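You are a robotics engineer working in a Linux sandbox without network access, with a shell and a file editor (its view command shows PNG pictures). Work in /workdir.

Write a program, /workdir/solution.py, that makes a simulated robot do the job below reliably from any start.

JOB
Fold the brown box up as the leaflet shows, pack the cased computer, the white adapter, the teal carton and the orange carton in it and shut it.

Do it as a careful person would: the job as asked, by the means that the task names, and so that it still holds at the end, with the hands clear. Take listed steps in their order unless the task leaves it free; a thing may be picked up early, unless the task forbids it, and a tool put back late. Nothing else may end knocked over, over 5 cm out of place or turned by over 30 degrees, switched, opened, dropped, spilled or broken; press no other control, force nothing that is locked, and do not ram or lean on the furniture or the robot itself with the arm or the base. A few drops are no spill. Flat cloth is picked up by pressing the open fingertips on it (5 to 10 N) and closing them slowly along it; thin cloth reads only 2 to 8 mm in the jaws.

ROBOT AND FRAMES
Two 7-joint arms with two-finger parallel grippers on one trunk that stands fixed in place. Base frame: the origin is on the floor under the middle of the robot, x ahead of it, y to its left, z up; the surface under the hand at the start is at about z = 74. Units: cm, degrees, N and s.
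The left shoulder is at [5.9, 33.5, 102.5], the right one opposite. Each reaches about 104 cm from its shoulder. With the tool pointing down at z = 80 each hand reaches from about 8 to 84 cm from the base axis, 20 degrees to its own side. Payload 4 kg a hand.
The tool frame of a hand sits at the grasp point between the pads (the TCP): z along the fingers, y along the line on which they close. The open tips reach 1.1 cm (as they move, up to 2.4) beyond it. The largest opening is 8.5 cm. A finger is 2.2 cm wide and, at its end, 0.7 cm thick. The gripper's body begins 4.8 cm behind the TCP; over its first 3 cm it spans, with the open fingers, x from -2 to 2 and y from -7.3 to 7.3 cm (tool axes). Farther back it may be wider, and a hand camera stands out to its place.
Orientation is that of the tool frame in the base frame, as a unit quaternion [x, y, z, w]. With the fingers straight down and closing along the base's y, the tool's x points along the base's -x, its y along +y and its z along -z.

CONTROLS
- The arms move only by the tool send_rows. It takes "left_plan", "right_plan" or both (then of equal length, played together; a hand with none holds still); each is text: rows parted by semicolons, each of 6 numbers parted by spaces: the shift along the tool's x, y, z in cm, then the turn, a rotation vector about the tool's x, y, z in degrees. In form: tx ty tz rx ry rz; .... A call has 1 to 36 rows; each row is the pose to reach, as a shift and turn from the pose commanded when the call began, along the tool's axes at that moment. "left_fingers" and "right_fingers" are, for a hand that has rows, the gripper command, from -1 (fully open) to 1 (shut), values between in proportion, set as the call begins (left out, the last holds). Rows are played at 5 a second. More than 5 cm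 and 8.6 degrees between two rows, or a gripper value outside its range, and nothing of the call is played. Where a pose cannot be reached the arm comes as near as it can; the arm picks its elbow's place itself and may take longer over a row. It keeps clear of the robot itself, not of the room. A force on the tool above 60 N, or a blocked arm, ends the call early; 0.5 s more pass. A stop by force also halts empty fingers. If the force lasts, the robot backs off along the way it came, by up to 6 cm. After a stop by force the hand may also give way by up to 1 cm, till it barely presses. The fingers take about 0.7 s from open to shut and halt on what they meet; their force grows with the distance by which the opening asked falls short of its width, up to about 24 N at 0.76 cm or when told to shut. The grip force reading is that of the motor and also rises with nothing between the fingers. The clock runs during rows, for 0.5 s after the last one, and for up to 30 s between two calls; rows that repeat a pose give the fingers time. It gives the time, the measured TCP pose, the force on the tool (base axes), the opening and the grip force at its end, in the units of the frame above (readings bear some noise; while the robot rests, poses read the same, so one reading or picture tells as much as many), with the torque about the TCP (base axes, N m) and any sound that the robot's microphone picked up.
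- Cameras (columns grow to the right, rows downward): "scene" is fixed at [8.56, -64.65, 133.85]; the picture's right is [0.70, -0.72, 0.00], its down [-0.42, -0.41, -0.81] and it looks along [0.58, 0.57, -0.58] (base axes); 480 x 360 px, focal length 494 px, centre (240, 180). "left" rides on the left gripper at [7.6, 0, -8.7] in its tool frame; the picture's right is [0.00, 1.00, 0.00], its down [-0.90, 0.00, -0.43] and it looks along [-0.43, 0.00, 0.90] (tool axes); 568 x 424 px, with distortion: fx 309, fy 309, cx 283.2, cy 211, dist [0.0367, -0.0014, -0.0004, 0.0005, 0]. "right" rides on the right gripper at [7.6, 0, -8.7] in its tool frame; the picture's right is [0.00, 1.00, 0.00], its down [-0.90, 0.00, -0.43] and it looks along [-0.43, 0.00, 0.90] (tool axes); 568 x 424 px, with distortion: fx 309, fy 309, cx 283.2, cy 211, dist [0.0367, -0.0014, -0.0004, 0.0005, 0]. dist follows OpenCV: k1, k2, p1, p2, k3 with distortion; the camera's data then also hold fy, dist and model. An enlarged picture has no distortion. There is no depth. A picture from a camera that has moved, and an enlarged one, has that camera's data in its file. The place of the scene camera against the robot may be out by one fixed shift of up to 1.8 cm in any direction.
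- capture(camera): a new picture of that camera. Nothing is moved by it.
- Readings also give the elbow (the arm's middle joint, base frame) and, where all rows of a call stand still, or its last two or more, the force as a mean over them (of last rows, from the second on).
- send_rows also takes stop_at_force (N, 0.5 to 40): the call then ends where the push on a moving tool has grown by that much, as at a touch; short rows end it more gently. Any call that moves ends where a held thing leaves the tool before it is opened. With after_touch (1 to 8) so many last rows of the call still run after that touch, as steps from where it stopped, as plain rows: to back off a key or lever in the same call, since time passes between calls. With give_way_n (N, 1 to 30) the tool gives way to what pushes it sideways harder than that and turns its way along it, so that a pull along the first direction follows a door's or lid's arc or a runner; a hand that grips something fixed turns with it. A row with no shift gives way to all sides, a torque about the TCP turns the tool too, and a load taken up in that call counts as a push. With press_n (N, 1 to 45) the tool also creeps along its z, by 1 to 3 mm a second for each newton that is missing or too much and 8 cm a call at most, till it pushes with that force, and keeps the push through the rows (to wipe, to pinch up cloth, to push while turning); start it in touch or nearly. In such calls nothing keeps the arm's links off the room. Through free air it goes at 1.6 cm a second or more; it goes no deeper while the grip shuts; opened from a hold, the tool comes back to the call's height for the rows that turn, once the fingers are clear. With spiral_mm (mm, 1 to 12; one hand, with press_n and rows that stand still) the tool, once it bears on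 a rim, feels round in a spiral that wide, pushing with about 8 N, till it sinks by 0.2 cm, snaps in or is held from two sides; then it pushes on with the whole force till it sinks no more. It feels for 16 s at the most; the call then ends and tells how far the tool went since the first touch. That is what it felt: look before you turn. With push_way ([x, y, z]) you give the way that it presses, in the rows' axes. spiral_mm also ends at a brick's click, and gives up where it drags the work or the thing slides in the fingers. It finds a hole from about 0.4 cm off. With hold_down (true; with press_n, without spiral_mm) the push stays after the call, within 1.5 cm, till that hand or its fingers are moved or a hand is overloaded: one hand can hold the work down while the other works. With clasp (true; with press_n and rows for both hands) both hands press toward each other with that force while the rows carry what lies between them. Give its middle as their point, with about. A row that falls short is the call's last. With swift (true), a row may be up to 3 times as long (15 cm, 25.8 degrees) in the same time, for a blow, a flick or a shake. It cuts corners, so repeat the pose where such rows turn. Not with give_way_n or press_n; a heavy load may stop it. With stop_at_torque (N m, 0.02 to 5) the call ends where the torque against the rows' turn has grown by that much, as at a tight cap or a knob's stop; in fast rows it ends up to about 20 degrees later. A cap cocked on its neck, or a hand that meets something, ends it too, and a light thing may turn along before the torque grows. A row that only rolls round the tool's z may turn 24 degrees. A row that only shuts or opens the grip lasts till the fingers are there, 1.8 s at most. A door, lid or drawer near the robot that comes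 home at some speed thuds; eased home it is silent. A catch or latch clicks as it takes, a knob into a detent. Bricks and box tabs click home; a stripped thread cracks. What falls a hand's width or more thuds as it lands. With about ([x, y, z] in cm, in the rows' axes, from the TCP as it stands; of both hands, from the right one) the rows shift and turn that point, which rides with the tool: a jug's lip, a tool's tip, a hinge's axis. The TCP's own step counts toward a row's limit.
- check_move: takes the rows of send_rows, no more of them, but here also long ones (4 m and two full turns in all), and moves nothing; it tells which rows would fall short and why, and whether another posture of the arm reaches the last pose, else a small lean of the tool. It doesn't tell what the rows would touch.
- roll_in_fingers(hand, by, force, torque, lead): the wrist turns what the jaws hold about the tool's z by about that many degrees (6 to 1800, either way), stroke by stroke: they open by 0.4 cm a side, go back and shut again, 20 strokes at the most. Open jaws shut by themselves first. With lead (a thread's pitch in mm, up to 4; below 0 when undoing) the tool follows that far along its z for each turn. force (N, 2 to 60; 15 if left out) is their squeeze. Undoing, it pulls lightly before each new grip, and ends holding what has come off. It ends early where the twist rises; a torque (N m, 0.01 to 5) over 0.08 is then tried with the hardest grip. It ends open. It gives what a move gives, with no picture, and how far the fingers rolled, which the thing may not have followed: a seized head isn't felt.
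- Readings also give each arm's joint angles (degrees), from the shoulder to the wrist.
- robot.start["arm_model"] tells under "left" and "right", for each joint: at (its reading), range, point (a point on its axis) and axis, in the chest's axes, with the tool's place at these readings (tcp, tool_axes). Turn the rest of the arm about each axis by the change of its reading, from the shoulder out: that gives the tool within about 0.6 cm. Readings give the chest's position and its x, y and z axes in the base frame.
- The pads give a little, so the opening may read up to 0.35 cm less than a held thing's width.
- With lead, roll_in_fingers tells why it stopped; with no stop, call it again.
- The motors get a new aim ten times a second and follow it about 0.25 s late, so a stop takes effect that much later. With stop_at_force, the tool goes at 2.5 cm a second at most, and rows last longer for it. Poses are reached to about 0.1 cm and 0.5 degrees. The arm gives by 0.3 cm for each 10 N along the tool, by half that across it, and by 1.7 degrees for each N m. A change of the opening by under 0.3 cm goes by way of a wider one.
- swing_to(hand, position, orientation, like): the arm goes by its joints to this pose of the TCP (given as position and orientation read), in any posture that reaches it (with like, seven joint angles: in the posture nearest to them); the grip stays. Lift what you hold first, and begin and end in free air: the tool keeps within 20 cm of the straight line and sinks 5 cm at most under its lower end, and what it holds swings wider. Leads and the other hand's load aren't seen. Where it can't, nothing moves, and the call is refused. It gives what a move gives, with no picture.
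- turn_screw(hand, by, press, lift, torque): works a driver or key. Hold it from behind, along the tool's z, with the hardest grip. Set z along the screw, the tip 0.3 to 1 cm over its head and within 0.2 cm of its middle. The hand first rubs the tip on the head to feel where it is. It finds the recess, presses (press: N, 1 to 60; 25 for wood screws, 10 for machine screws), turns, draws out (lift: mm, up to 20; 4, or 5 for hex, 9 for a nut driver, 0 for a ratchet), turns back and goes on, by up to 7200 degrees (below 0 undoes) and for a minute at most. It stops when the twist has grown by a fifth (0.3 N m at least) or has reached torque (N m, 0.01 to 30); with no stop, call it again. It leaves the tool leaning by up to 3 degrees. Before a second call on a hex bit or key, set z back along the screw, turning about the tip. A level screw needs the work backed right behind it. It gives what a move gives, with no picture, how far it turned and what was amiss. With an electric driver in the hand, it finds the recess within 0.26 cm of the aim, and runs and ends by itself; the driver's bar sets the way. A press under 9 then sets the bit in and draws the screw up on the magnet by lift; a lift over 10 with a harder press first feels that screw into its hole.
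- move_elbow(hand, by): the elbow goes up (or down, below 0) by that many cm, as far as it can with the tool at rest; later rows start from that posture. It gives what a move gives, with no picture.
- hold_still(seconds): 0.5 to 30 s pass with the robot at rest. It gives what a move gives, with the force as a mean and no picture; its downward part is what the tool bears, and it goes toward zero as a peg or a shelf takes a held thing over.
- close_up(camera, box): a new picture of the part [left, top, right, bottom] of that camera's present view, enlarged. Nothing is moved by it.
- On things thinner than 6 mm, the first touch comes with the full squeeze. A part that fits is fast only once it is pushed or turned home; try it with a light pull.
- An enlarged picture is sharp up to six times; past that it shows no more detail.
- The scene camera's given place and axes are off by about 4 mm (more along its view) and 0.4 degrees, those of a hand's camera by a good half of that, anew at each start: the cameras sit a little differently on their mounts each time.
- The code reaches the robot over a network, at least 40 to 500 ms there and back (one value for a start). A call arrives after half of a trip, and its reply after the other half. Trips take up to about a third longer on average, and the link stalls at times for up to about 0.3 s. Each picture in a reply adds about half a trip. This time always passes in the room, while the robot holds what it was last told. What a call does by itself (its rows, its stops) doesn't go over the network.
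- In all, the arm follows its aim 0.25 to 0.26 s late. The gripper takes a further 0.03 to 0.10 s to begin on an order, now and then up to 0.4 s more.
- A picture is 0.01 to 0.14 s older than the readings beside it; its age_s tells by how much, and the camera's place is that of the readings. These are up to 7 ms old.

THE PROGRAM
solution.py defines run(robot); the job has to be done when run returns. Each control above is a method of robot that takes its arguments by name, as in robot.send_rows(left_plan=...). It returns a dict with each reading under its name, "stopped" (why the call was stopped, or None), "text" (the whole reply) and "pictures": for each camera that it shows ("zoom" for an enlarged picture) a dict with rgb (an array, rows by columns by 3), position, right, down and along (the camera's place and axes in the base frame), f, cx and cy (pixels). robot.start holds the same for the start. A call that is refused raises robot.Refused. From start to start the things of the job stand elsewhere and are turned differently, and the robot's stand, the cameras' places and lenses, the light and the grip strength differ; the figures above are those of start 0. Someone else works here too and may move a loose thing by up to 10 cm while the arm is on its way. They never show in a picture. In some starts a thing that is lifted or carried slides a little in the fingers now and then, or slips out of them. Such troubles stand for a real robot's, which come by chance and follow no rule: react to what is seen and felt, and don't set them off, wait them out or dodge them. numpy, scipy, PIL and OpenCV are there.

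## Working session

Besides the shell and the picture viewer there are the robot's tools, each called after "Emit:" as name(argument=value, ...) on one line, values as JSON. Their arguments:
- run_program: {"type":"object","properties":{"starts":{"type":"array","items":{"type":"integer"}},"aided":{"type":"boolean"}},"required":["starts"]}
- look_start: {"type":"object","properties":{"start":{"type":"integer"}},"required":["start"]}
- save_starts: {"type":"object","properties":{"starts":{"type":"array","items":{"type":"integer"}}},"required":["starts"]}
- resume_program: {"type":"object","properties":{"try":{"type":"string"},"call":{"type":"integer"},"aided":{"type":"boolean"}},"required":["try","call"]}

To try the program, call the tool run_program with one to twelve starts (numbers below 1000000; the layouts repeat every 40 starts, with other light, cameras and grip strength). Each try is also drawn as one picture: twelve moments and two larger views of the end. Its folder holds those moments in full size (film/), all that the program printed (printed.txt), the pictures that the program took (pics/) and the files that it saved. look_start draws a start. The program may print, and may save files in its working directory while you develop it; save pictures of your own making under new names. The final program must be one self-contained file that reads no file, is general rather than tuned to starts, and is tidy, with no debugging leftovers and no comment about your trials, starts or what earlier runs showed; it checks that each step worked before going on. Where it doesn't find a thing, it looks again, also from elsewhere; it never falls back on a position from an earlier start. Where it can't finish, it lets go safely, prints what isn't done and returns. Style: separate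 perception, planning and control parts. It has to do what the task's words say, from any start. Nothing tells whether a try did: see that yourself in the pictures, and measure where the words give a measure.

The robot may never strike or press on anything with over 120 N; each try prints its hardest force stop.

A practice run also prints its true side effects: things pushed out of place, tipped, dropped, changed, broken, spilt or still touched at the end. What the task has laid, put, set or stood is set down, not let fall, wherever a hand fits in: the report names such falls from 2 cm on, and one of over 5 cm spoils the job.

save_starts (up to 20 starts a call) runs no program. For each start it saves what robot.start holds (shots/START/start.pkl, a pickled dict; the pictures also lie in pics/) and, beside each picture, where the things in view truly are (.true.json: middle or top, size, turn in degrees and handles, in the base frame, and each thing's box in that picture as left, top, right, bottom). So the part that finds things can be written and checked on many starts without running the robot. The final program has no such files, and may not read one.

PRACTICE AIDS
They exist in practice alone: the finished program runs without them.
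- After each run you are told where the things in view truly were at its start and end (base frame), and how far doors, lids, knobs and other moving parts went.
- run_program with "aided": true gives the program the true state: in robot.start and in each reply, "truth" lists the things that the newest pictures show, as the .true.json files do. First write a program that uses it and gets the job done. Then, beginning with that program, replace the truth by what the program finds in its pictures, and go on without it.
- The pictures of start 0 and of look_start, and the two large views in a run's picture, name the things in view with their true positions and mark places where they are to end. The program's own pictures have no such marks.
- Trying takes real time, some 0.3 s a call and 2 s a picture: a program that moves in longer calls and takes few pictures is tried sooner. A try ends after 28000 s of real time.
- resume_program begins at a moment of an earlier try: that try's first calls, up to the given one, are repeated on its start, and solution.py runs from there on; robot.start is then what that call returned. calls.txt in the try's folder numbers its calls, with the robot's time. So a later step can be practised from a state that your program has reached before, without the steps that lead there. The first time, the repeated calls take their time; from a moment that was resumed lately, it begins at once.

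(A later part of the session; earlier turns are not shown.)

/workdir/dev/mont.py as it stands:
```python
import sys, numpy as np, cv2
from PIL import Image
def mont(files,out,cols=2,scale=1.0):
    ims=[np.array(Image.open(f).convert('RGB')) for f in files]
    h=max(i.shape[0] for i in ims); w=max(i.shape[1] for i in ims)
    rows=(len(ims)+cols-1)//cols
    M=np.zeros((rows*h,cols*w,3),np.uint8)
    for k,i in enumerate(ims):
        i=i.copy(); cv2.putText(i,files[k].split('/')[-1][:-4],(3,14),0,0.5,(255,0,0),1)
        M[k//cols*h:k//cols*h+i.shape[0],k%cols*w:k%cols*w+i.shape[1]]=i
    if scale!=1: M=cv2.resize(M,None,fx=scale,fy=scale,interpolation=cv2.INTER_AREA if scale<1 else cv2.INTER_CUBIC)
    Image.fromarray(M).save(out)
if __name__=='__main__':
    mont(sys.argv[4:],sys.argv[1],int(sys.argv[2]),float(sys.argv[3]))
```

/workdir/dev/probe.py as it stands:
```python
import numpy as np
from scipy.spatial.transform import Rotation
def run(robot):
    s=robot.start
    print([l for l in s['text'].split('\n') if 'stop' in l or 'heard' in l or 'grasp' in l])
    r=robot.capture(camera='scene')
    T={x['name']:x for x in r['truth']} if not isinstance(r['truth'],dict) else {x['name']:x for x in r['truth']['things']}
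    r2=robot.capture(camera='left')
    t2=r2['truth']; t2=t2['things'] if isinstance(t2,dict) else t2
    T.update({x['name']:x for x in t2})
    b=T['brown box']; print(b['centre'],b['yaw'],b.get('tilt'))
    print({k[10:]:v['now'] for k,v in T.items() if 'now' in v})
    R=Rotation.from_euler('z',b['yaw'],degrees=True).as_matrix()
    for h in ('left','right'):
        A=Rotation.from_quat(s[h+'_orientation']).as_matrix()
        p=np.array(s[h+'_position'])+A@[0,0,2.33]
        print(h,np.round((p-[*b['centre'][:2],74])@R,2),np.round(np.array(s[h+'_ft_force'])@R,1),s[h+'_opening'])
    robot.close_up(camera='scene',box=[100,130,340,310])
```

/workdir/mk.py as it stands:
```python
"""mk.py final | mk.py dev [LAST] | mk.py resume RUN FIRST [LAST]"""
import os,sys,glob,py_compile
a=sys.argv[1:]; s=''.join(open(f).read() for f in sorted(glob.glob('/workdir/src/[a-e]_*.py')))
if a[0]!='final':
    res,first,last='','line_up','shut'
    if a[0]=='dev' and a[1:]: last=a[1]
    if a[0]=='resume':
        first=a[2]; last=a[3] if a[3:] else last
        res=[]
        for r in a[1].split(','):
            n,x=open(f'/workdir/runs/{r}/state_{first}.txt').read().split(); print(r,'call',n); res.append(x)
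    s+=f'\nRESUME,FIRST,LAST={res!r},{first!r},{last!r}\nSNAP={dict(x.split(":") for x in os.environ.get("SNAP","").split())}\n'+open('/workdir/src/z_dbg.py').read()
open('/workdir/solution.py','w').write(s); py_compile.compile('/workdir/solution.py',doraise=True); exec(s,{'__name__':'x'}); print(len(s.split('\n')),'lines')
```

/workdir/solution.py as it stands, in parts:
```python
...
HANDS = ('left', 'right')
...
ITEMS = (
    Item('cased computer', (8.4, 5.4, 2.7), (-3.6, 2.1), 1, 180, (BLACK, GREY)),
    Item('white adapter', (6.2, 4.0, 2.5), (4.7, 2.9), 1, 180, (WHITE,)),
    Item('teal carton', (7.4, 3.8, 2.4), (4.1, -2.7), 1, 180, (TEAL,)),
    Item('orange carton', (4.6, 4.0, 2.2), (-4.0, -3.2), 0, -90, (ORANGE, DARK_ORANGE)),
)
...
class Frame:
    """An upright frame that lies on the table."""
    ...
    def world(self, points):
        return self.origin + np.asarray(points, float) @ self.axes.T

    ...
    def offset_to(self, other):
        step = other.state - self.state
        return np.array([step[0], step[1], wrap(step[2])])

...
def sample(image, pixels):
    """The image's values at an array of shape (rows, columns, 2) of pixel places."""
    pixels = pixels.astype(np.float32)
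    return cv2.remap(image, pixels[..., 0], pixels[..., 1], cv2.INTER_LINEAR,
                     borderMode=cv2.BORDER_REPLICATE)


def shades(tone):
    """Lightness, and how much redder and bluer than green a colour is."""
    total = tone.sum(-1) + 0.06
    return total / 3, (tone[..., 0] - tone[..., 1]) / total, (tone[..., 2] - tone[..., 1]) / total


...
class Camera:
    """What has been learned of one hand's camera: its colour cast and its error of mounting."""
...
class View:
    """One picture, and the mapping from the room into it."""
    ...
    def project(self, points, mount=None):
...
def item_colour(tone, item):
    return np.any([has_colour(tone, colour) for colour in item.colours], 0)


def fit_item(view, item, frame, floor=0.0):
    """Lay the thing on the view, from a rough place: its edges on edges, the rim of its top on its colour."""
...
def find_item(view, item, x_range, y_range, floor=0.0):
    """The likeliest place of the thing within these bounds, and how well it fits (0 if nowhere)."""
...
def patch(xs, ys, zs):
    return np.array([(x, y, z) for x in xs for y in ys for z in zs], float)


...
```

View /workdir/runs/076_start143/film.png

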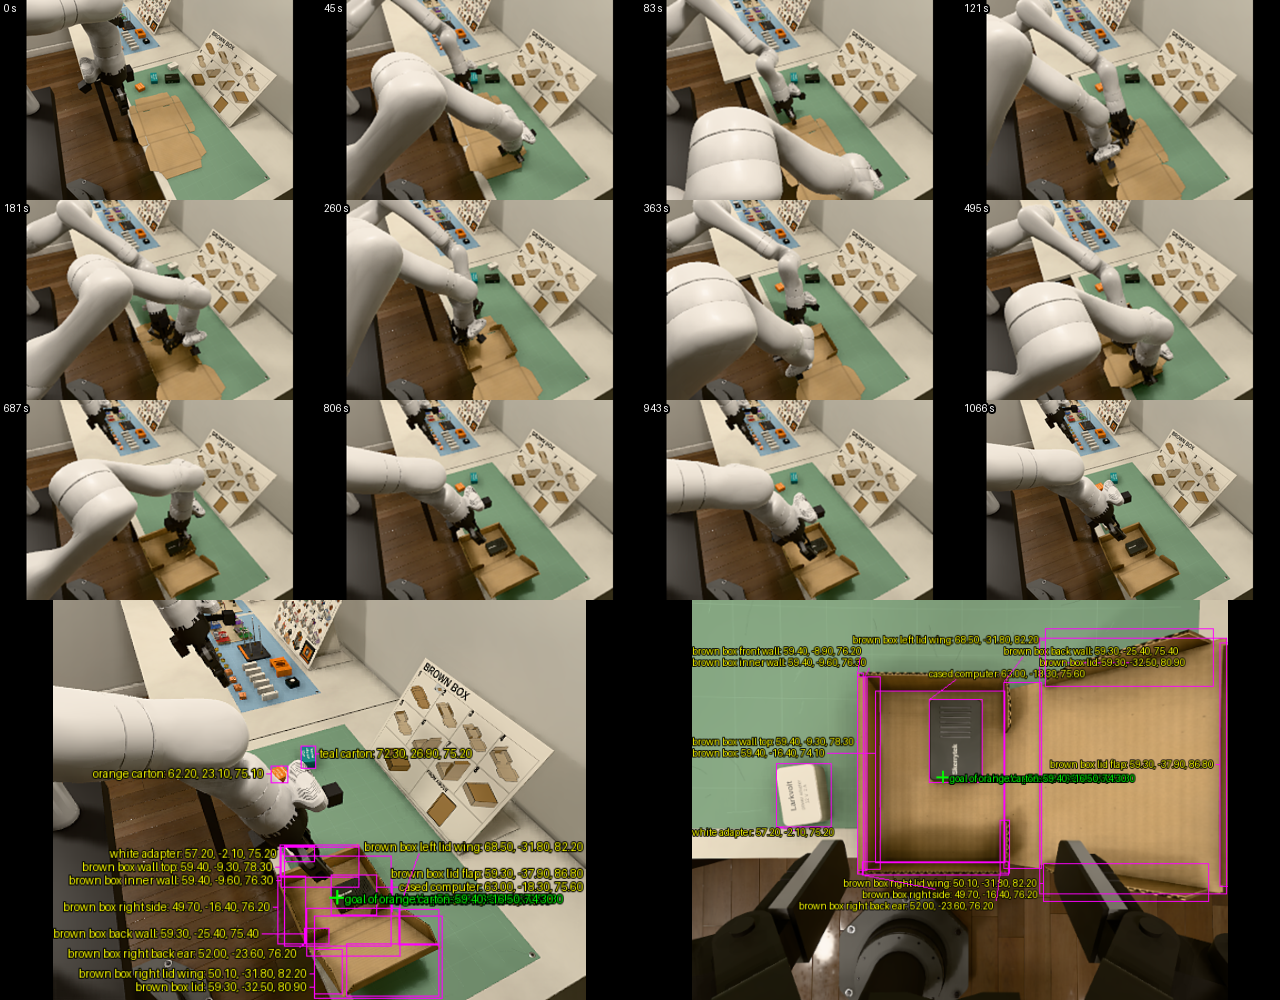

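View /workdir/runs/076_start157/film.png

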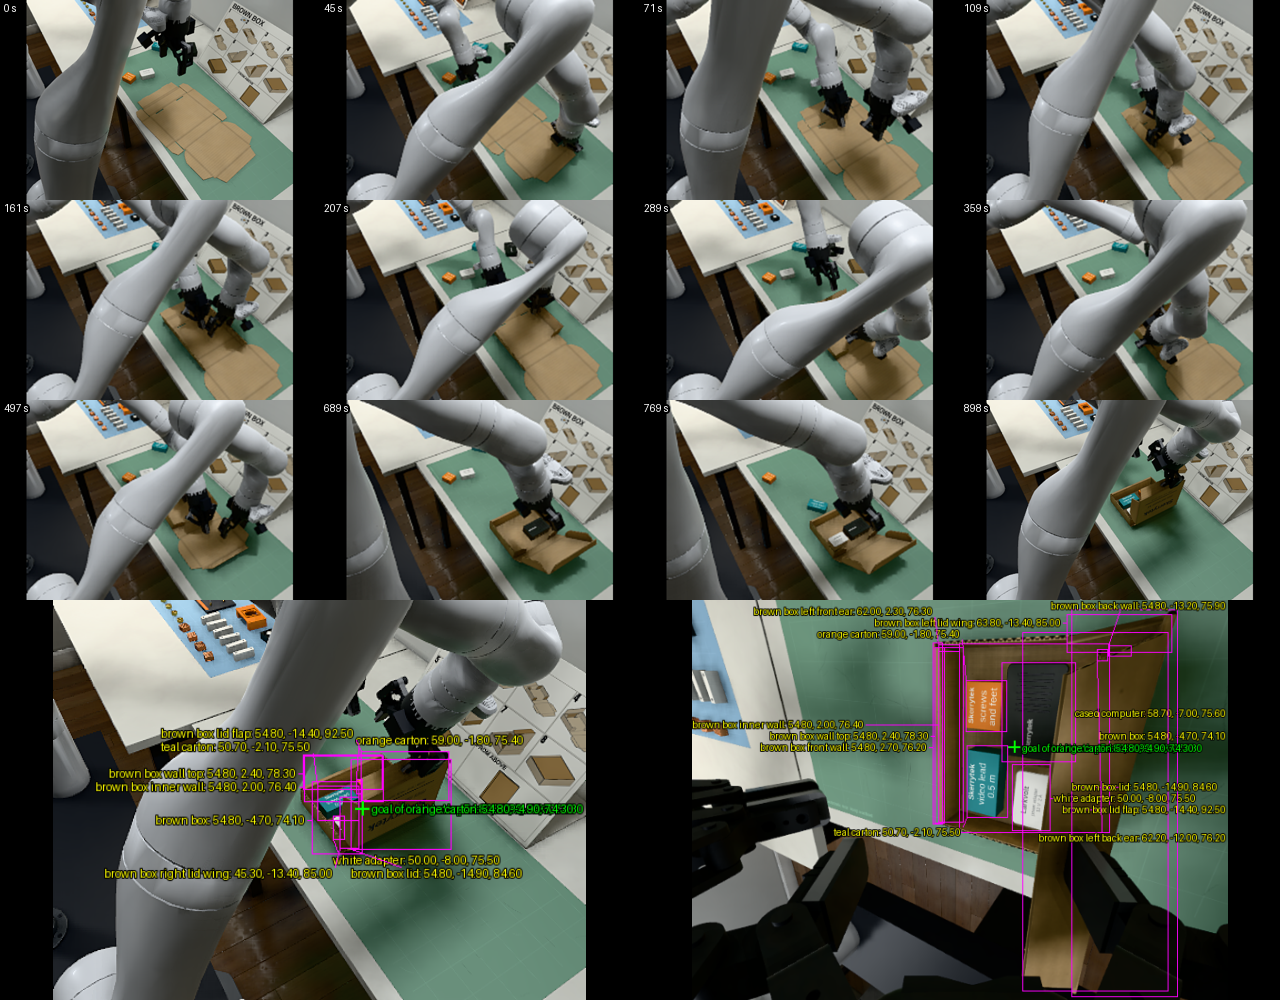

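```bash
cd /workdir; cat src/c_plan.py
```

```text
# ======================================================================================
# Planning
# ======================================================================================

ROOM = Frame(0, 0, 0)
PARKED = ROOM.pose((54, 34, 26), hand_axes(0, 20, 180))      # for the left hand
Grasp = namedtuple('Grasp', 'cost pose width opening')
Obstacle = namedtuple('Obstacle', 'frame corners')


def finger_length(opening):
    """How far the fingertips reach beyond the TCP; they swing forward as they close."""
    return 1.1 + 0.89 * (np.sqrt(5.7 ** 2 - (opening / 2 - 0.5) ** 2) - np.sqrt(5.7 ** 2 - 3.75 ** 2))


def pad_edge(axes, way, opening):
    """The middle of the end of the gripping pad that lies toward `way` (tool frame)."""
    return np.array([0, np.sign(axes[:, 1] @ way) * opening / 2, finger_length(opening)])


def tip_edge(axes, way):
    """The outer edge of the shut fingertips that lies toward `way` (tool frame)."""
    return TIP + Y * np.sign(axes[:, 1] @ way) * 0.65


def dip(axes):
    """How far a corner of a leaning fingertip is below the middle of its end."""
    return 1.1 * abs(axes[2, 0])


def resting(point, axes):
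    """Where the middle of the shut fingertips is when their lowest corner is as high as `point`."""
    return np.asarray(point, float) + UP * (dip(axes) + 0.65 * abs(axes[2, 1]))


def camera_at(frame, eye, axes):
    return frame.pose(eye, axes, CAMERA)


def reaches(hand, pose, reach=REACH):
    return np.linalg.norm(pose[0] + pose[1] @ WRIST - SHOULDER[hand]) < reach


def within_reach(hand, pose):
    """The pose; if it is just too far, then leaned a little about the fingertips, toward the shoulder."""
    tip = pose[0] + pose[1] @ TIP
    axis = np.cross(SHOULDER[hand] - tip, pose[1][:, 2])
    for lean in np.arange(0, 8, 0.25):
        axes = turn(axis / np.linalg.norm(axis), lean) @ pose[1]
        if reaches(hand, (tip - axes @ TIP, axes), REACH + 0.2):
            break
    return tip - axes @ TIP, axes


def leaned_to_reach(box, hand, point, axes, toward=None):
    """The axes, leaned (toward the shoulder, unless told) just enough to get the tips to `point`."""
    if toward is None:
        toward = bearing(box.local(SHOULDER[hand]) - point)
    for lean in range(50):
        if reaches(hand, box.pose(point, tilt(lean, toward) @ axes)):
            return tilt(lean, toward) @ axes
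    raise Trouble(f'the box is out of reach of the {hand} hand')


def hand_balls(pose, opening):
    """Centres and radii of balls that fill the hand, its camera and the wrist."""
    end, half = finger_length(opening), opening / 2
    side = [(0, half + 0.2, end - 1, 1.15), (0, half + 0.4, end - 3, 1.3), (0, 0.8 * half + 1.4, end - 5, 2),
            (0, 0.5 * half + 2.8, end - 7, 2.2), (0, 4.2 + 0.2 * half, -6.4, 2.2), (6, 2.5, -16, 2.8)]
    middle = [(0, 0, -7, 3.9), (0, 0, -10, 4.2), (7.6, 0, -9.6, 3.2)]
    middle += [(0, 0, z, 4.7) for z in (-14, -18, -22, -26.5, -31)]
    balls = np.concatenate([side, np.multiply(side, (1, -1, 1, 1)), middle])
    return balls[:, :3] @ pose[1].T + pose[0], balls[:, 3]


def gap_between(balls, others):
    return (np.linalg.norm(balls[0][:, None] - others[0], axis=2) - balls[1][:, None] - others[1]).min()


def gap_to(balls, obstacles):
    gaps = [10.0]
    for frame, corners in obstacles:
        centres = frame.local(balls[0])
        nearest = np.clip(centres, corners.min(0), corners.max(0))
        gaps.append((np.linalg.norm(centres - nearest, axis=1) - balls[1]).min())
    return min(gaps)


def gap_to_leaflet(balls, mat):
    """The leaflet leans back from about the far edge of the mat; the fingers don't count."""
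    centres, radii = balls
    gaps = (mat.far - 2 - centres[:, 0]) * cosd(25) + (centres[:, 2] - TABLE) * sind(25) - radii
    return gaps[radii >= 2].min()


def tray_walls(box):
    walls = both_sides(slab([(9.5, -7.55), (9.8, 7.3)], 0, 4.3))
    walls += [block(9.8, -7.55, -6.55, 0, 4.4), block(9.8, 6.8, 7.3, 0, 4.1)]
    return [Obstacle(box, wall) for wall in walls]


def working_distance(mat):
    """How far from the robot the box is worked on.

    Its near flaps lie well on the mat or well over the table's edge, lest a finger take an
    edge of those for that of the card.
    """
    return mat.near + (5.5 if mat.near > 42 else 15)


def folding_place(mat, places):
    """Where the tray is folded and packed: square to the robot, within reach and clear of the things."""
    edge = min([place.world(cuboid(item.size))[:, 1].min() for item, place in places.items()] + [mat.left])
    return Frame(working_distance(mat), np.clip(edge - 20.5, -29.0, max(-20.0, mat.right + 27)), 180)


def closing_place(mat):
    """Where the lid is shut: in the middle, so that both hands get at both ends of the box."""
    return Frame(working_distance(mat), np.interp(working_distance(mat), (50, 58), (-8, -5)), 180)


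def lid_place(mat, places):
    """Where the lid's parts are folded: as near the middle as the things that lie there allow."""
    x, y, yaw = closing_place(mat).state
    for item, place in places.items():
        corners = place.world(cuboid(item.size))
        if np.abs(corners[:, 0] - x).min() < HALF_X + 2:
            y = min(y, corners[:, 1].min() - HALF_Y - 3)
    return Frame(x, max(y, -18), yaw)


def drag_stroke(box, goal):
    """Frames for one stroke of dragging. The card lags behind the fingers, so a stroke overshoots."""
    step = box.offset_to(goal)
    size = max(np.hypot(*step[:2]), abs(step[2]) / 2.8, 0.5)
    share = min(1.06 + 0.35 / size, 12 / size)
    times = [*np.linspace(0, 1, 2 + int(share * size / 0.7)), 1, 1]
    return [box.moved(share * step * (t, t, t ** 1.5)) for t in times]


def grasp_pose(place, floor, axes, width):
    """The pose that grips a thing standing at `place`; `axes` are given in the room."""
    return place.origin + UP * (floor + 1.5) - axes[:, 2] * (finger_length(width) - 0.6), axes


def best_grasp(hand, item, place, floor, obstacles, mat, for_tray):
    """The least awkward grasp. One that is to go into the tray is upright and across a set way."""
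    outward = bearing(place.origin - SHOULDER[hand])
    ways = [item.across] if for_tray else [way for way in (0, 1) if item.size[way] < 7]
    leans = [(0, 0)] if for_tray else [(a, b) for a in range(-40, 41, 4) for b in range(-10, 11, 5)]
    found = []
    for way in ways:
        width = item.size[way]
        upright = hand_axes(outward + wrap(place.yaw + 90 * (1 - way) - outward, 180))
        for pitch, roll in leans:
            pose = grasp_pose(place, floor, upright @ turn(Y, pitch) @ turn(X, roll), width)
            if not (reaches(hand, pose) and reaches(hand, raised(pose, 7))):
                continue
            for play in (2.6, 1.6, 1.0):
                opening = min(OPEN, width + play)
                balls = hand_balls(pose, opening)
                cost = (abs(pitch) + 4 * abs(roll) + width + 4 * (2.6 - play)
                        + 80 * max(0, 0.1 - gap_to(balls, obstacles)) + 6 * max(0, 1 - gap_to_leaflet(balls, mat)))
                found.append(Grasp(cost, pose, width, opening))
    return min(found, key=lambda grasp: grasp.cost, default=None)


def handover_spot(box, obstacles):
    """A free spot in front of the tray that both hands reach."""
    spots = [box.world((x, y, 0)) for x in (2, -2, 4, -6) for y in (-14, -16)]
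    return max(spots, key=lambda spot: min(6.3, gap_to((spot[None], np.zeros(1)), obstacles)))


def in_tray(box, place):
    return np.all(np.abs(box.local(place.origin)[:2]) < (HALF_X, HALF_Y))


def misplacement(box, item, place):
    """How far the corners of a thing are from where they belong in the tray."""
    shift = np.abs(box.local(place.origin)[:2] - item.spot).max()
    period = 180 if item.size[0] - item.size[1] > 1 else 90
    return shift + item.size[0] / 2 * sind(abs(wrap(place.yaw - box.yaw, period)))


def flap_arc(radius, angle):
    """A point on the outer face of a flap that stands at `angle`: (outward from its crease, up)."""
    half = CARD / 2
    return radius * cosd(angle) + half * sind(angle), half + radius * sind(angle) - half * cosd(angle)


def ear_push(side, end, angle):
    """The place (x, y) and heading of the shut fingertips that fold an ear in by `angle`.

    At first they turn with the ear, to meet it with their straight flank. Their tapered back
    would push high up, tip the side inward and so jam the ear on the floor.
    """
    stand = 80                                            # a folded side springs back to this
    up_side = np.array([side * cosd(stand), 0, sind(stand)])
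    inward = np.array([-side * sind(stand), 0, cosd(stand)])
    along = cosd(angle) * end * Y + sind(angle) * inward
    normal = sind(angle) * end * Y - cosd(angle) * inward
    twist = np.clip(angle - 8, 0, 60)
    half_fingers = 1.1 * abs(cosd(angle - twist)) + 0.9 * abs(sind(angle - twist))
    point = np.array([HALF_X * side, 7.1 * end, 0]) + 2.6 * up_side + 3.3 * along
    return (point + normal * (CARD / 2 + half_fingers))[:2], 180 + side * end * twist


def lid_chord(box, radius, angle, lean):
    """The pose with the fingertips on the line along which back wall and lid stand at `angle`."""
    return box.pose((0, HALF_Y + radius * cosd(angle), CARD / 2 + radius * sind(angle)), hand_axes(180, lean, 90))


def tuck_point(lid, flap, standoff=0.0):
    """A point (y, z) on the outer face of the lid's flap; the lid is open by `lid` degrees."""
    hang, out = flap - lid, CARD / 2 + standoff
    return (HALF_Y - LID * cosd(lid) - 2 * cosd(hang) - out * sind(hang),
            CARD / 2 + WALL + LID * sind(lid) - 2 * sind(hang) + out * cosd(hang))


def astride_hinge(box, lid, back=0.0):
    """The open hand with one pad behind the back wall and the other on the lid, open by `lid` degrees."""
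    axes = hand_axes(180, lid + 7, 90)
    return box.pose((0, HALF_Y + CARD / 2 + back, 3.3), axes, pad_edge(axes, Y, OPEN))
```

```bash
cd /workdir; P=runs/076_start143/pics; ls $P | grep png | tr '\n' ' '; echo; P2=runs/076_start157/pics; ls $P2 | grep png | tr '\n' ' '; echo; tail -32 runs/076_start157/calls.txt | tr '\n' ';'; sed -n 240,330p src/b_see.py
```

```text
000_left.png 000_right.png 000_scene.png 006_left.png 007_right.png 009_left.png 033_left.png 034_right.png 056_left.png 057_right.png 059_right.png 062_right.png 073_right.png 097_right.png 116_right.png 126_right.png 137_right.png 148_right.png 175_right.png 223_right.png 232_left.png 235_left.png 245_left.png 255_right.png 287_right.png 302_right.png 304_right.png 306_right.png 324_right.png 347_left.png 356_left.png 359_right.png 362_left.png 365_left.png 367_left.png 378_right.png 380_right.png 391_right.png 394_left.png 397_left.png 399_left.png 410_right.png 412_right.png 414_right.png 417_right.png 420_left.png 422_left.png 424_left.png 427_right.png 429_right.png 431_right.png 434_right.png 438_left.png 440_left.png 442_left.png 445_right.png 447_right.png 449_right.png 452_right.png 455_left.png 457_left.png 459_left.png 462_right.png 466_right.png 469_left.png 471_left.png 473_left.png 476_right.png 478_right.png 480_right.png 483_right.png 486_left.png 488_left.png 490_left.png 494_right.png 496_right.png 498_right.png 501_right.png 504_left.png 506_left.png 508_left.png 511_right.png 513_right.png 515_right.png 518_right.png 521_left.png 523_left.png 525_left.png 529_right.png 531_right.png 533_right.png 536_right.png 539_left.png 541_left.png 543_left.png 546_right.png 548_right.png 550_right.png 553_right.png 556_left.png 558_left.png 560_left.png 564_right.png 567_right.png 570_left.png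 572_left.png 574_left.png 577_right.png 579_right.png 581_right.png 584_right.png 587_left.png 589_left.png 591_left.png 594_right.png 596_right.png 598_right.png 602_right.png 605_left.png 607_left.png 609_left.png 612_right.png 615_right.png 618_left.png 620_left.png 622_left.png 625_right.png 627_right.png 629_right.png 632_right.png 635_left.png 637_left.png 640_left.png 643_right.png 645_right.png 647_right.png 650_right.png 
000_left.png 000_right.png 000_scene.png 006_left.png 007_right.png 009_left.png 033_left.png 034_right.png 036_right.png 039_right.png 050_right.png 072_right.png 103_right.png 113_right.png 125_right.png 136_right.png 161_right.png 207_right.png 216_left.png 219_left.png 229_left.png 240_right.png 274_right.png 289_right.png 315_right.png 338_left.png 347_left.png 350_right.png 353_left.png 356_left.png 358_left.png 369_right.png 371_right.png 381_right.png 385_left.png 388_left.png 390_left.png 400_right.png 402_right.png 413_right.png 416_left.png 419_left.png 421_left.png 432_right.png 434_right.png 444_right.png 447_left.png 450_left.png 452_left.png 463_right.png 465_right.png 475_right.png 479_left.png 488_left.png 
418 835.5 s send_rows;419 838.6 s send_rows;420 840.0 s send_rows;421 841.8 s send_rows;422 845.0 s send_rows;423 846.4 s send_rows;424 846.5 s capture;425 849.2 s send_rows;426 853.2 s send_rows;427 853.2 s capture;428 855.8 s send_rows;429 858.0 s send_rows;430 859.5 s send_rows;431 863.7 s send_rows;432 865.1 s send_rows;433 866.9 s send_rows;434 868.5 s send_rows;435 870.1 s send_rows;436 870.1 s capture;437 873.3 s send_rows;438 875.9 s send_rows;439 877.7 s send_rows;440 878.7 s send_rows;441 880.7 s send_rows;442 885.5 s send_rows;443 887.4 s send_rows;444 890.0 s send_rows;445 891.2 s send_rows;446 892.4 s send_rows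;447 893.8 s send_rows;448 895.7 s send_rows;449 897.7 s send_rows;def card_share(view, frame, points):
    return colour_share(view, frame, points, BROWN)


def item_edges(view, item, frame):
    """Points on the edges of a thing that face the camera, and their cross ways in the picture."""
    corners = cuboid(item.size)
    eye = frame.local(view.position)
    shares = np.linspace(0.15, 0.85, 12)[:, None]
    points, ways = [], []
    for i in range(4):
        along = corners[(i + 1) % 4] - corners[i]
        faces_camera = (eye - corners[i]) @ np.cross(along, UP) > 0.15 * eye[2] * np.linalg.norm(along)
        for start in [corners[i + 4]] + [corners[i]] * int(faces_camera):
            points.append(start + shares * along)
            ends = view.project(frame.world([start, start + along]))
            way = (ends[1] - ends[0]) / np.linalg.norm(ends[1] - ends[0])
            ways.append(np.tile((way[1], -way[0]), (len(shares), 1)))
    return np.concatenate(points), np.concatenate(ways)


def item_colour(tone, item):
    return np.any([has_colour(tone, colour) for colour in item.colours], 0)


def fit_item(view, item, frame, floor=0.0):
    """Lay the thing on the view, from a rough place: its edges on edges, the rim of its top on its colour."""
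    logs = np.log(view.tone + 0.08)
    coloured = item_colour(view.tone, item).astype(np.float32)
    corners = cuboid(np.subtract(item.size, (0.7, 0.7, 0)))[4:]
    rim = np.concatenate([np.linspace(corners[i - 1], corners[i], 10)[1:-1] for i in range(4)])
    grid = np.stack(np.meshgrid(*[np.linspace(-1, 1, 7)] * 3), -1).reshape(-1, 3)

    def in_picture(points, states):
        cos, sin = cosd(states[:, 2:]), sind(states[:, 2:])
        pixels = view.project(np.stack(np.broadcast_arrays(
            states[:, :1] + cos * points[:, 0] - sin * points[:, 1],
            states[:, 1:2] + sin * points[:, 0] + cos * points[:, 1], TABLE + floor + points[:, 2]), -1))
        return pixels, view.clear_of_fingers(pixels[len(grid) // 2][None])[0]

    for span, half_gap in ((0.9, 2.5), (0.3, 1.5), (0.1, 1.5)):
        points, ways = item_edges(view, item, frame)
        states = frame.state + grid * span * (1, 1, 12)
        (pixels, seen), (rim_pixels, rim_seen) = in_picture(points, states), in_picture(rim, states)
        if min(seen.mean(), rim_seen.mean()) < 0.45:
            return Sighting(frame, 0.1)
        step = ways * half_gap
        contrast = np.linalg.norm(sample(logs, pixels + step) - sample(logs, pixels - step), axis=-1)
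        scores = ((contrast / (contrast + 0.3))[:, seen].mean(1) * np.sqrt(seen.mean())
                  * (0.3 + 0.7 * sample(coloured, rim_pixels)[:, rim_seen].mean(1)))
        frame = Frame(*states[scores.argmax()])
    return Sighting(frame, scores.max())


def find_item(view, item, x_range, y_range, floor=0.0):
    """The likeliest place of the thing within these bounds, and how well it fits (0 if nowhere)."""
    plan = Plan(np.add(x_range, (-6, 6)), np.add(y_range, (-6, 6)), floor + item.size[2], 0.25)
    tone, pixels = plan.picture(view)
    seen = view.clear_of_fingers(pixels)
    coloured = item_colour(tone, item) & seen
    logs = np.log(cv2.GaussianBlur(tone, (0, 0), 0.8) + 0.08)
    slopes = np.gradient(logs, axis=(0, 1))
    half = np.array(item.size[:2]) / 2
    best, yaws = np.zeros(seen.shape), np.zeros(seen.shape)
    for yaw in range(0, 180, 10):
        top = plan.stencil([block(half[0] - 0.2, 0.2 - half[1], half[1] - 0.2)], yaw, 6)
        fill = correlate(coloured, top / top.sum())
        sides = []
        for axis in (0, 1):
            way = level(yaw + 90 * axis)
            slope = np.linalg.norm(slopes[0] * way[0] + slopes[1] * way[1], axis=-1)
            slope = np.where(seen, slope / (slope + 0.1), 0.15)
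            strip = block(0.2, -0.7 * half[1 - axis], 0.7 * half[1 - axis]) + X * half[axis]
            for sign in (1, -1):
                side = plan.stencil([strip * sign], yaw + 90 * axis, 6)
                sides.append(correlate(slope, side / side.sum()))
        score = np.clip((fill - 0.4) / 0.3, 0, 1) * (np.mean(sides, 0) + np.min(sides, 0)) / 2
        yaws[score > best] = yaw
        best = np.maximum(best, score)
    margin = int(6 / plan.cell)
    peaks = np.where(best == cv2.dilate(best, np.ones((9, 9))), best, 0)[margin:-margin, margin:-margin]
    rough = [Frame(*plan.points[row + margin, column + margin, :2], yaws[row + margin, column + margin])
             for row, column in zip(*np.unravel_index(np.argsort(-peaks, None)[:5], peaks.shape))
             if peaks[row, column] > max(0.18, 0.6 * peaks.max())]
    return max((fit_item(view, item, frame.moved((0, 0, quarter)), floor) for frame in rough
                for quarter in (0, 90)), key=lambda sighting: sighting.score, default=Sighting(None, 0.0))
```

```bash
cd /workdir; P=runs/076_start143/pics; python3 dev/mont.py /tmp/m.png 3 0.85 $P/410_right.png $P/412_right.png $P/414_right.png $P/420_left.png $P/422_left.png $P/427_right.png $P/429_right.png $P/431_right.png $P/462_right.png; cp dev/probe.py solution.py
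```

```text
(no output)
```

View /tmp/m.png

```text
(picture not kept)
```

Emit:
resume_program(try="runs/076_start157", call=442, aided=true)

```text
start 157: the program ran to its end; ended at 886 s after 3 calls; force stops 0; side effects: kit box front is still touched; kit box lid is still touched; picture: runs/077_start157/film.png
truly, at the start (base frame, cm): brown box middle [51.6, -9.7, 74.1], turned -171.0 degrees; cased computer middle [78.1, 21.1, 75.3], turned 63.0 degrees; brown box inside top [51.6, -9.9, 74.3], turned -171.0 degrees; white adapter middle [51.3, 16.6, 75.2], turned -11.0 degrees; teal carton middle [66.3, 30.5, 75.2], turned -51.0 degrees; orange carton middle [43.3, 18.5, 75.1], turned -65.0 degrees; brown box right side middle [40.0, -11.4, 74.1], turned to 0.0 degrees (shut 90.0, open 0.0); brown box right back ear middle [41.4, -20.7, 74.1], turned to 0.0 degrees (shut 90.0, open 0.0); brown box back wall middle [53.0, -19.1, 74.1], turned to -0.0 degrees (shut 90.0, open 0.0); brown box right front ear middle [38.6, -1.9, 74.1], turned to 0.0 degrees (shut 90.0, open 0.0); brown box front wall middle [50.2, -0.3, 74.1], turned to -0.0 degrees (shut 90.0, open 0.0); brown box wall top middle [49.9, 2.0, 74.1], turned to -0.0 degrees (shut 90.0, open 0.0); brown box inner wall middle [49.5, 4.4, 74.1], turned to 0.0 degrees (shut 90.0, open 0.0); brown box right lid wing middle [43.8, -29.8, 74.1], turned to 0.0 degrees (shut 90.0, open 0.0); brown box lid middle [54.3, -27.9, 74.1], turned to 0.0 degrees (shut 90.0, open 0.0); brown box left side middle [63.2, -8.0, 74.1], turned to 0.0 degrees (shut 90.0, open 0.0)
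truly, at the end (base frame, cm): brown box middle [54.7, -5.6, 74.1], turned -179.0 degrees; cased computer middle [58.6, -7.9, 75.6], turned 0.0 degrees; brown box inside top [54.7, -5.8, 74.3], turned -179.0 degrees; white adapter middle [49.9, -8.9, 75.5], turned 0.0 degrees; teal carton middle [50.6, -3.1, 75.5], turned 0.0 degrees; orange carton middle [58.9, -2.7, 75.4], turned 0.0 degrees; brown box wall top middle [54.7, 1.4, 78.3], turned to 80.4 degrees (shut 90.0, open 0.0); brown box lid middle [54.8, -8.0, 83.0], turned to 45.4 degrees (shut 90.0, open 0.0); brown box front wall middle [54.7, 1.7, 76.2], turned to 90.6 degrees (shut 90.0, open 0.0); brown box inner wall middle [54.7, 1.0, 76.3], turned to 98.5 degrees (shut 90.0, open 0.0); brown box back wall middle [54.8, -13.0, 76.2], turned to 91.1 degrees (shut 90.0, open 0.0); brown box left back ear middle [62.2, -12.3, 76.2], turned to 98.6 degrees (shut 90.0, open 0.0); brown box left lid wing middle [63.7, -6.6, 82.1], turned to 97.7 degrees (shut 90.0, open 0.0); brown box right back ear middle [47.4, -12.4, 76.2], turned to 98.4 degrees (shut 90.0, open 0.0); brown box lid flap middle [54.7, -1.4, 87.5], turned to 51.1 degrees (shut 90.0, open 0.0); brown box right lid wing middle [45.3, -6.8, 82.1], turned to 79.9 degrees (shut 90.0, open 0.0)
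truly, parts that move: brown box right side turns from 90 (shut) to 0 (open) degrees: 0 at the start, 0 to 128.1 on the way, 88.8 at the end; brown box right back ear turns from 90 (shut) to 0 (open) degrees: 0 at the start, 0 to 147.6 on the way, 98.4 at the end; brown box back wall turns from 90 (shut) to 0 (open) degrees: -0 at the start, -0.8 to 91.1 on the way, 91.1 at the end; brown box right front ear turns from 90 (shut) to 0 (open) degrees: 0 at the start, 0 to 152.5 on the way, 90.1 at the end; brown box front wall turns from 90 (shut) to 0 (open) degrees: -0 at the start, -0 to 91.8 on the way, 90.6 at the end; brown box wall top turns from 90 (shut) to 0 (open) degrees: -0 at the start, -0.2 to 98.6 on the way, 80.4 at the end; brown box inner wall turns from 90 (shut) to 0 (open) degrees: 0 at the start, 0 to 108.4 on the way, 98.5 at the end; brown box right lid wing turns from 90 (shut) to 0 (open) degrees: 0 at the start, 0 to 139.3 on the way, 79.9 at the end
['left_grasp_force: 15.6', 'right_grasp_force: 0.0']
[54.7, -5.6, 74.1] -179.0 0
{'wall top': 80.4, 'lid': 45.4, 'front wall': 90.6, 'inner wall': 98.5, 'back wall': 91.0, 'right front ear': 90.1, 'left front ear': 90.9, 'left back ear': 98.0, 'left lid wing': 97.7, 'right back ear': 97.8}
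left [ 0.05 -7.82  2.95] [-0.7 -4.9  0.3] 0.01
right [-0.32  3.95  5.9 ] [ 6.3 13.  30.9] 8.42
```

```bash
cd /workdir; python3 mk.py final; ls dev/*.py; cat > dev/w143.py <<'EOF'
import sys,glob,json
import numpy as np
from PIL import Image
sys.path.insert(0,'/workdir')
from solution import *
P='/workdir/runs/076_start143/pics/'
cams={h:Camera() for h in HANDS}
def view(n):
    f=glob.glob(P+f'{n:03d}_*.png')[0]; p=json.load(open(f[:-3]+'json')); p['rgb']=np.array(Image.open(f).convert('RGB'))
    return View(p,cams[f.split('_')[-1][:-4]])
view(6); view(7)
it=ITEMS[1]; T=Frame(57.2,-2.1,9)
for n in (410,412,414,427,429,431,445,447,449,462,476,478,480):
    v=view(n); s=find_item(v,it,57.2+np.array([-12,12]),-2.1+np.array([-12,12])); t=fit_item(v,it,T)
    top=T.world(patch(np.linspace(-2.7,2.7,9),np.linspace(-1.6,1.6,7),[2.5])); tone=sample(v.tone,v.project(top)[None]); l,r,b=shades(tone)
    print(n,'h',round(v.position[2]-74,1),'found',round(s.score,2),s.frame and np.round(T.offset_to(s.frame),1),'fit at truth',round(t.score,2),np.round(T.offset_to(t.frame),1),'col',round(item_colour(tone,it).mean(),2),'l',np.round(np.percentile(l,[5,25,50,95]),2),'r',np.round(np.percentile(r,[5,95]),3),'b',np.round(np.percentile(b,[5,25,95]),3))
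EOF
python3 dev/w143.py
```

```text
1668 lines
dev/audit.py
dev/e.py
dev/ed.py
dev/edges.py
dev/gr.py
dev/lib.py
dev/lib0.py
dev/mkset.py
dev/mont.py
dev/pic.py
dev/probe.py
dev/reg.py
dev/run.py
dev/solution_070.py
dev/st.py
dev/stand.py
dev/util.py
dev/x.py
dev/x1.py
dev/x2.py
dev/x_old.py
410 h 18.8 found 0.47 [-2.   0.2 -5. ] fit at truth 0.61 [ 0.   0.4 -0.4] col 0.87 l [0.55 0.79 0.89 1.4 ] r [-0.017  0.009] b [-0.048 -0.017  0.003]
412 h 15.3 found 0.65 [ 0.1  0.4 -0.6] fit at truth 0.65 [ 0.1  0.4 -0.8] col 0.94 l [0.56 0.71 0.84 1.31] r [-0.007  0.008] b [-0.033 -0.02   0.006]
414 h 15.3 found 0.47 [-0.7  0.3 -0.6] fit at truth 0.6 [ 0.1  0.4 -1.2] col 0.86 l [0.54 0.77 0.83 1.32] r [-0.016  0.01 ] b [-0.055 -0.022  0.003]
427 h 18.7 found 0.47 [-2.1  0.2 -4.2] fit at truth 0.61 [ 0.1  0.4 -1.6] col 0.86 l [0.45 0.78 0.91 1.46] r [-0.031  0.008] b [-0.073 -0.019  0.005]
429 h 15.4 found 0.65 [ 0.1  0.4 -1. ] fit at truth 0.65 [ 0.1  0.4 -0.8] col 0.92 l [0.57 0.8  0.91 1.49] r [-0.008  0.008] b [-0.037 -0.02   0.006]
431 h 15.3 found 0.59 [ 0.1  0.4 -0.6] fit at truth 0.59 [ 0.1  0.4 -0.4] col 0.86 l [0.52 0.75 0.82 1.34] r [-0.015  0.011] b [-0.056 -0.021  0.003]
445 h 18.7 found 0.46 [-2.1  0.1 -4.2] fit at truth 0.6 [ 0.   0.4 -0.8] col 0.89 l [0.49 0.75 0.84 1.38] r [-0.011  0.008] b [-0.041 -0.018  0.005]
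447 h 15.4 found 0.65 [ 0.1  0.4 -0.6] fit at truth 0.65 [ 0.1  0.4 -0.4] col 0.92 l [0.54 0.7  0.83 1.33] r [-0.008  0.009] b [-0.038 -0.02   0.006]
449 h 15.3 found 0.43 [-1.6  0.1 -2.2] fit at truth 0.59 [ 0.1  0.4 -1.2] col 0.84 l [0.53 0.76 0.84 1.38] r [-0.016  0.01 ] b [-0.058 -0.022  0.003]
462 h 19.0 found 0.45 [-2.2  0.1 -3. ] fit at truth 0.59 [ 0.   0.4 -0.8] col 0.87 l [0.48 0.75 0.84 1.41] r [-0.021  0.009] b [-0.057 -0.018  0.006]
476 h 18.8 found 0.45 [-2.1  0.1 -4.2] fit at truth 0.64 [ 0.   0.4 -0.4] col 0.9 l [0.6  0.83 0.94 1.46] r [-0.012  0.01 ] b [-0.041 -0.017  0.003]
478 h 15.4 found 0.66 [ 0.1  0.4 -1. ] fit at truth 0.66 [ 0.1  0.4 -1.2] col 0.94 l [0.66 0.79 0.95 1.48] r [-0.008  0.01 ] b [-0.034 -0.019  0.006]
480 h 15.2 found 0.44 [-0.8  0.2 -0.6] fit at truth 0.58 [0.  0.4 0. ] col 0.87 l [0.56 0.79 0.85 1.37] r [-0.007  0.011] b [-0.054 -0.021  0.003]
```

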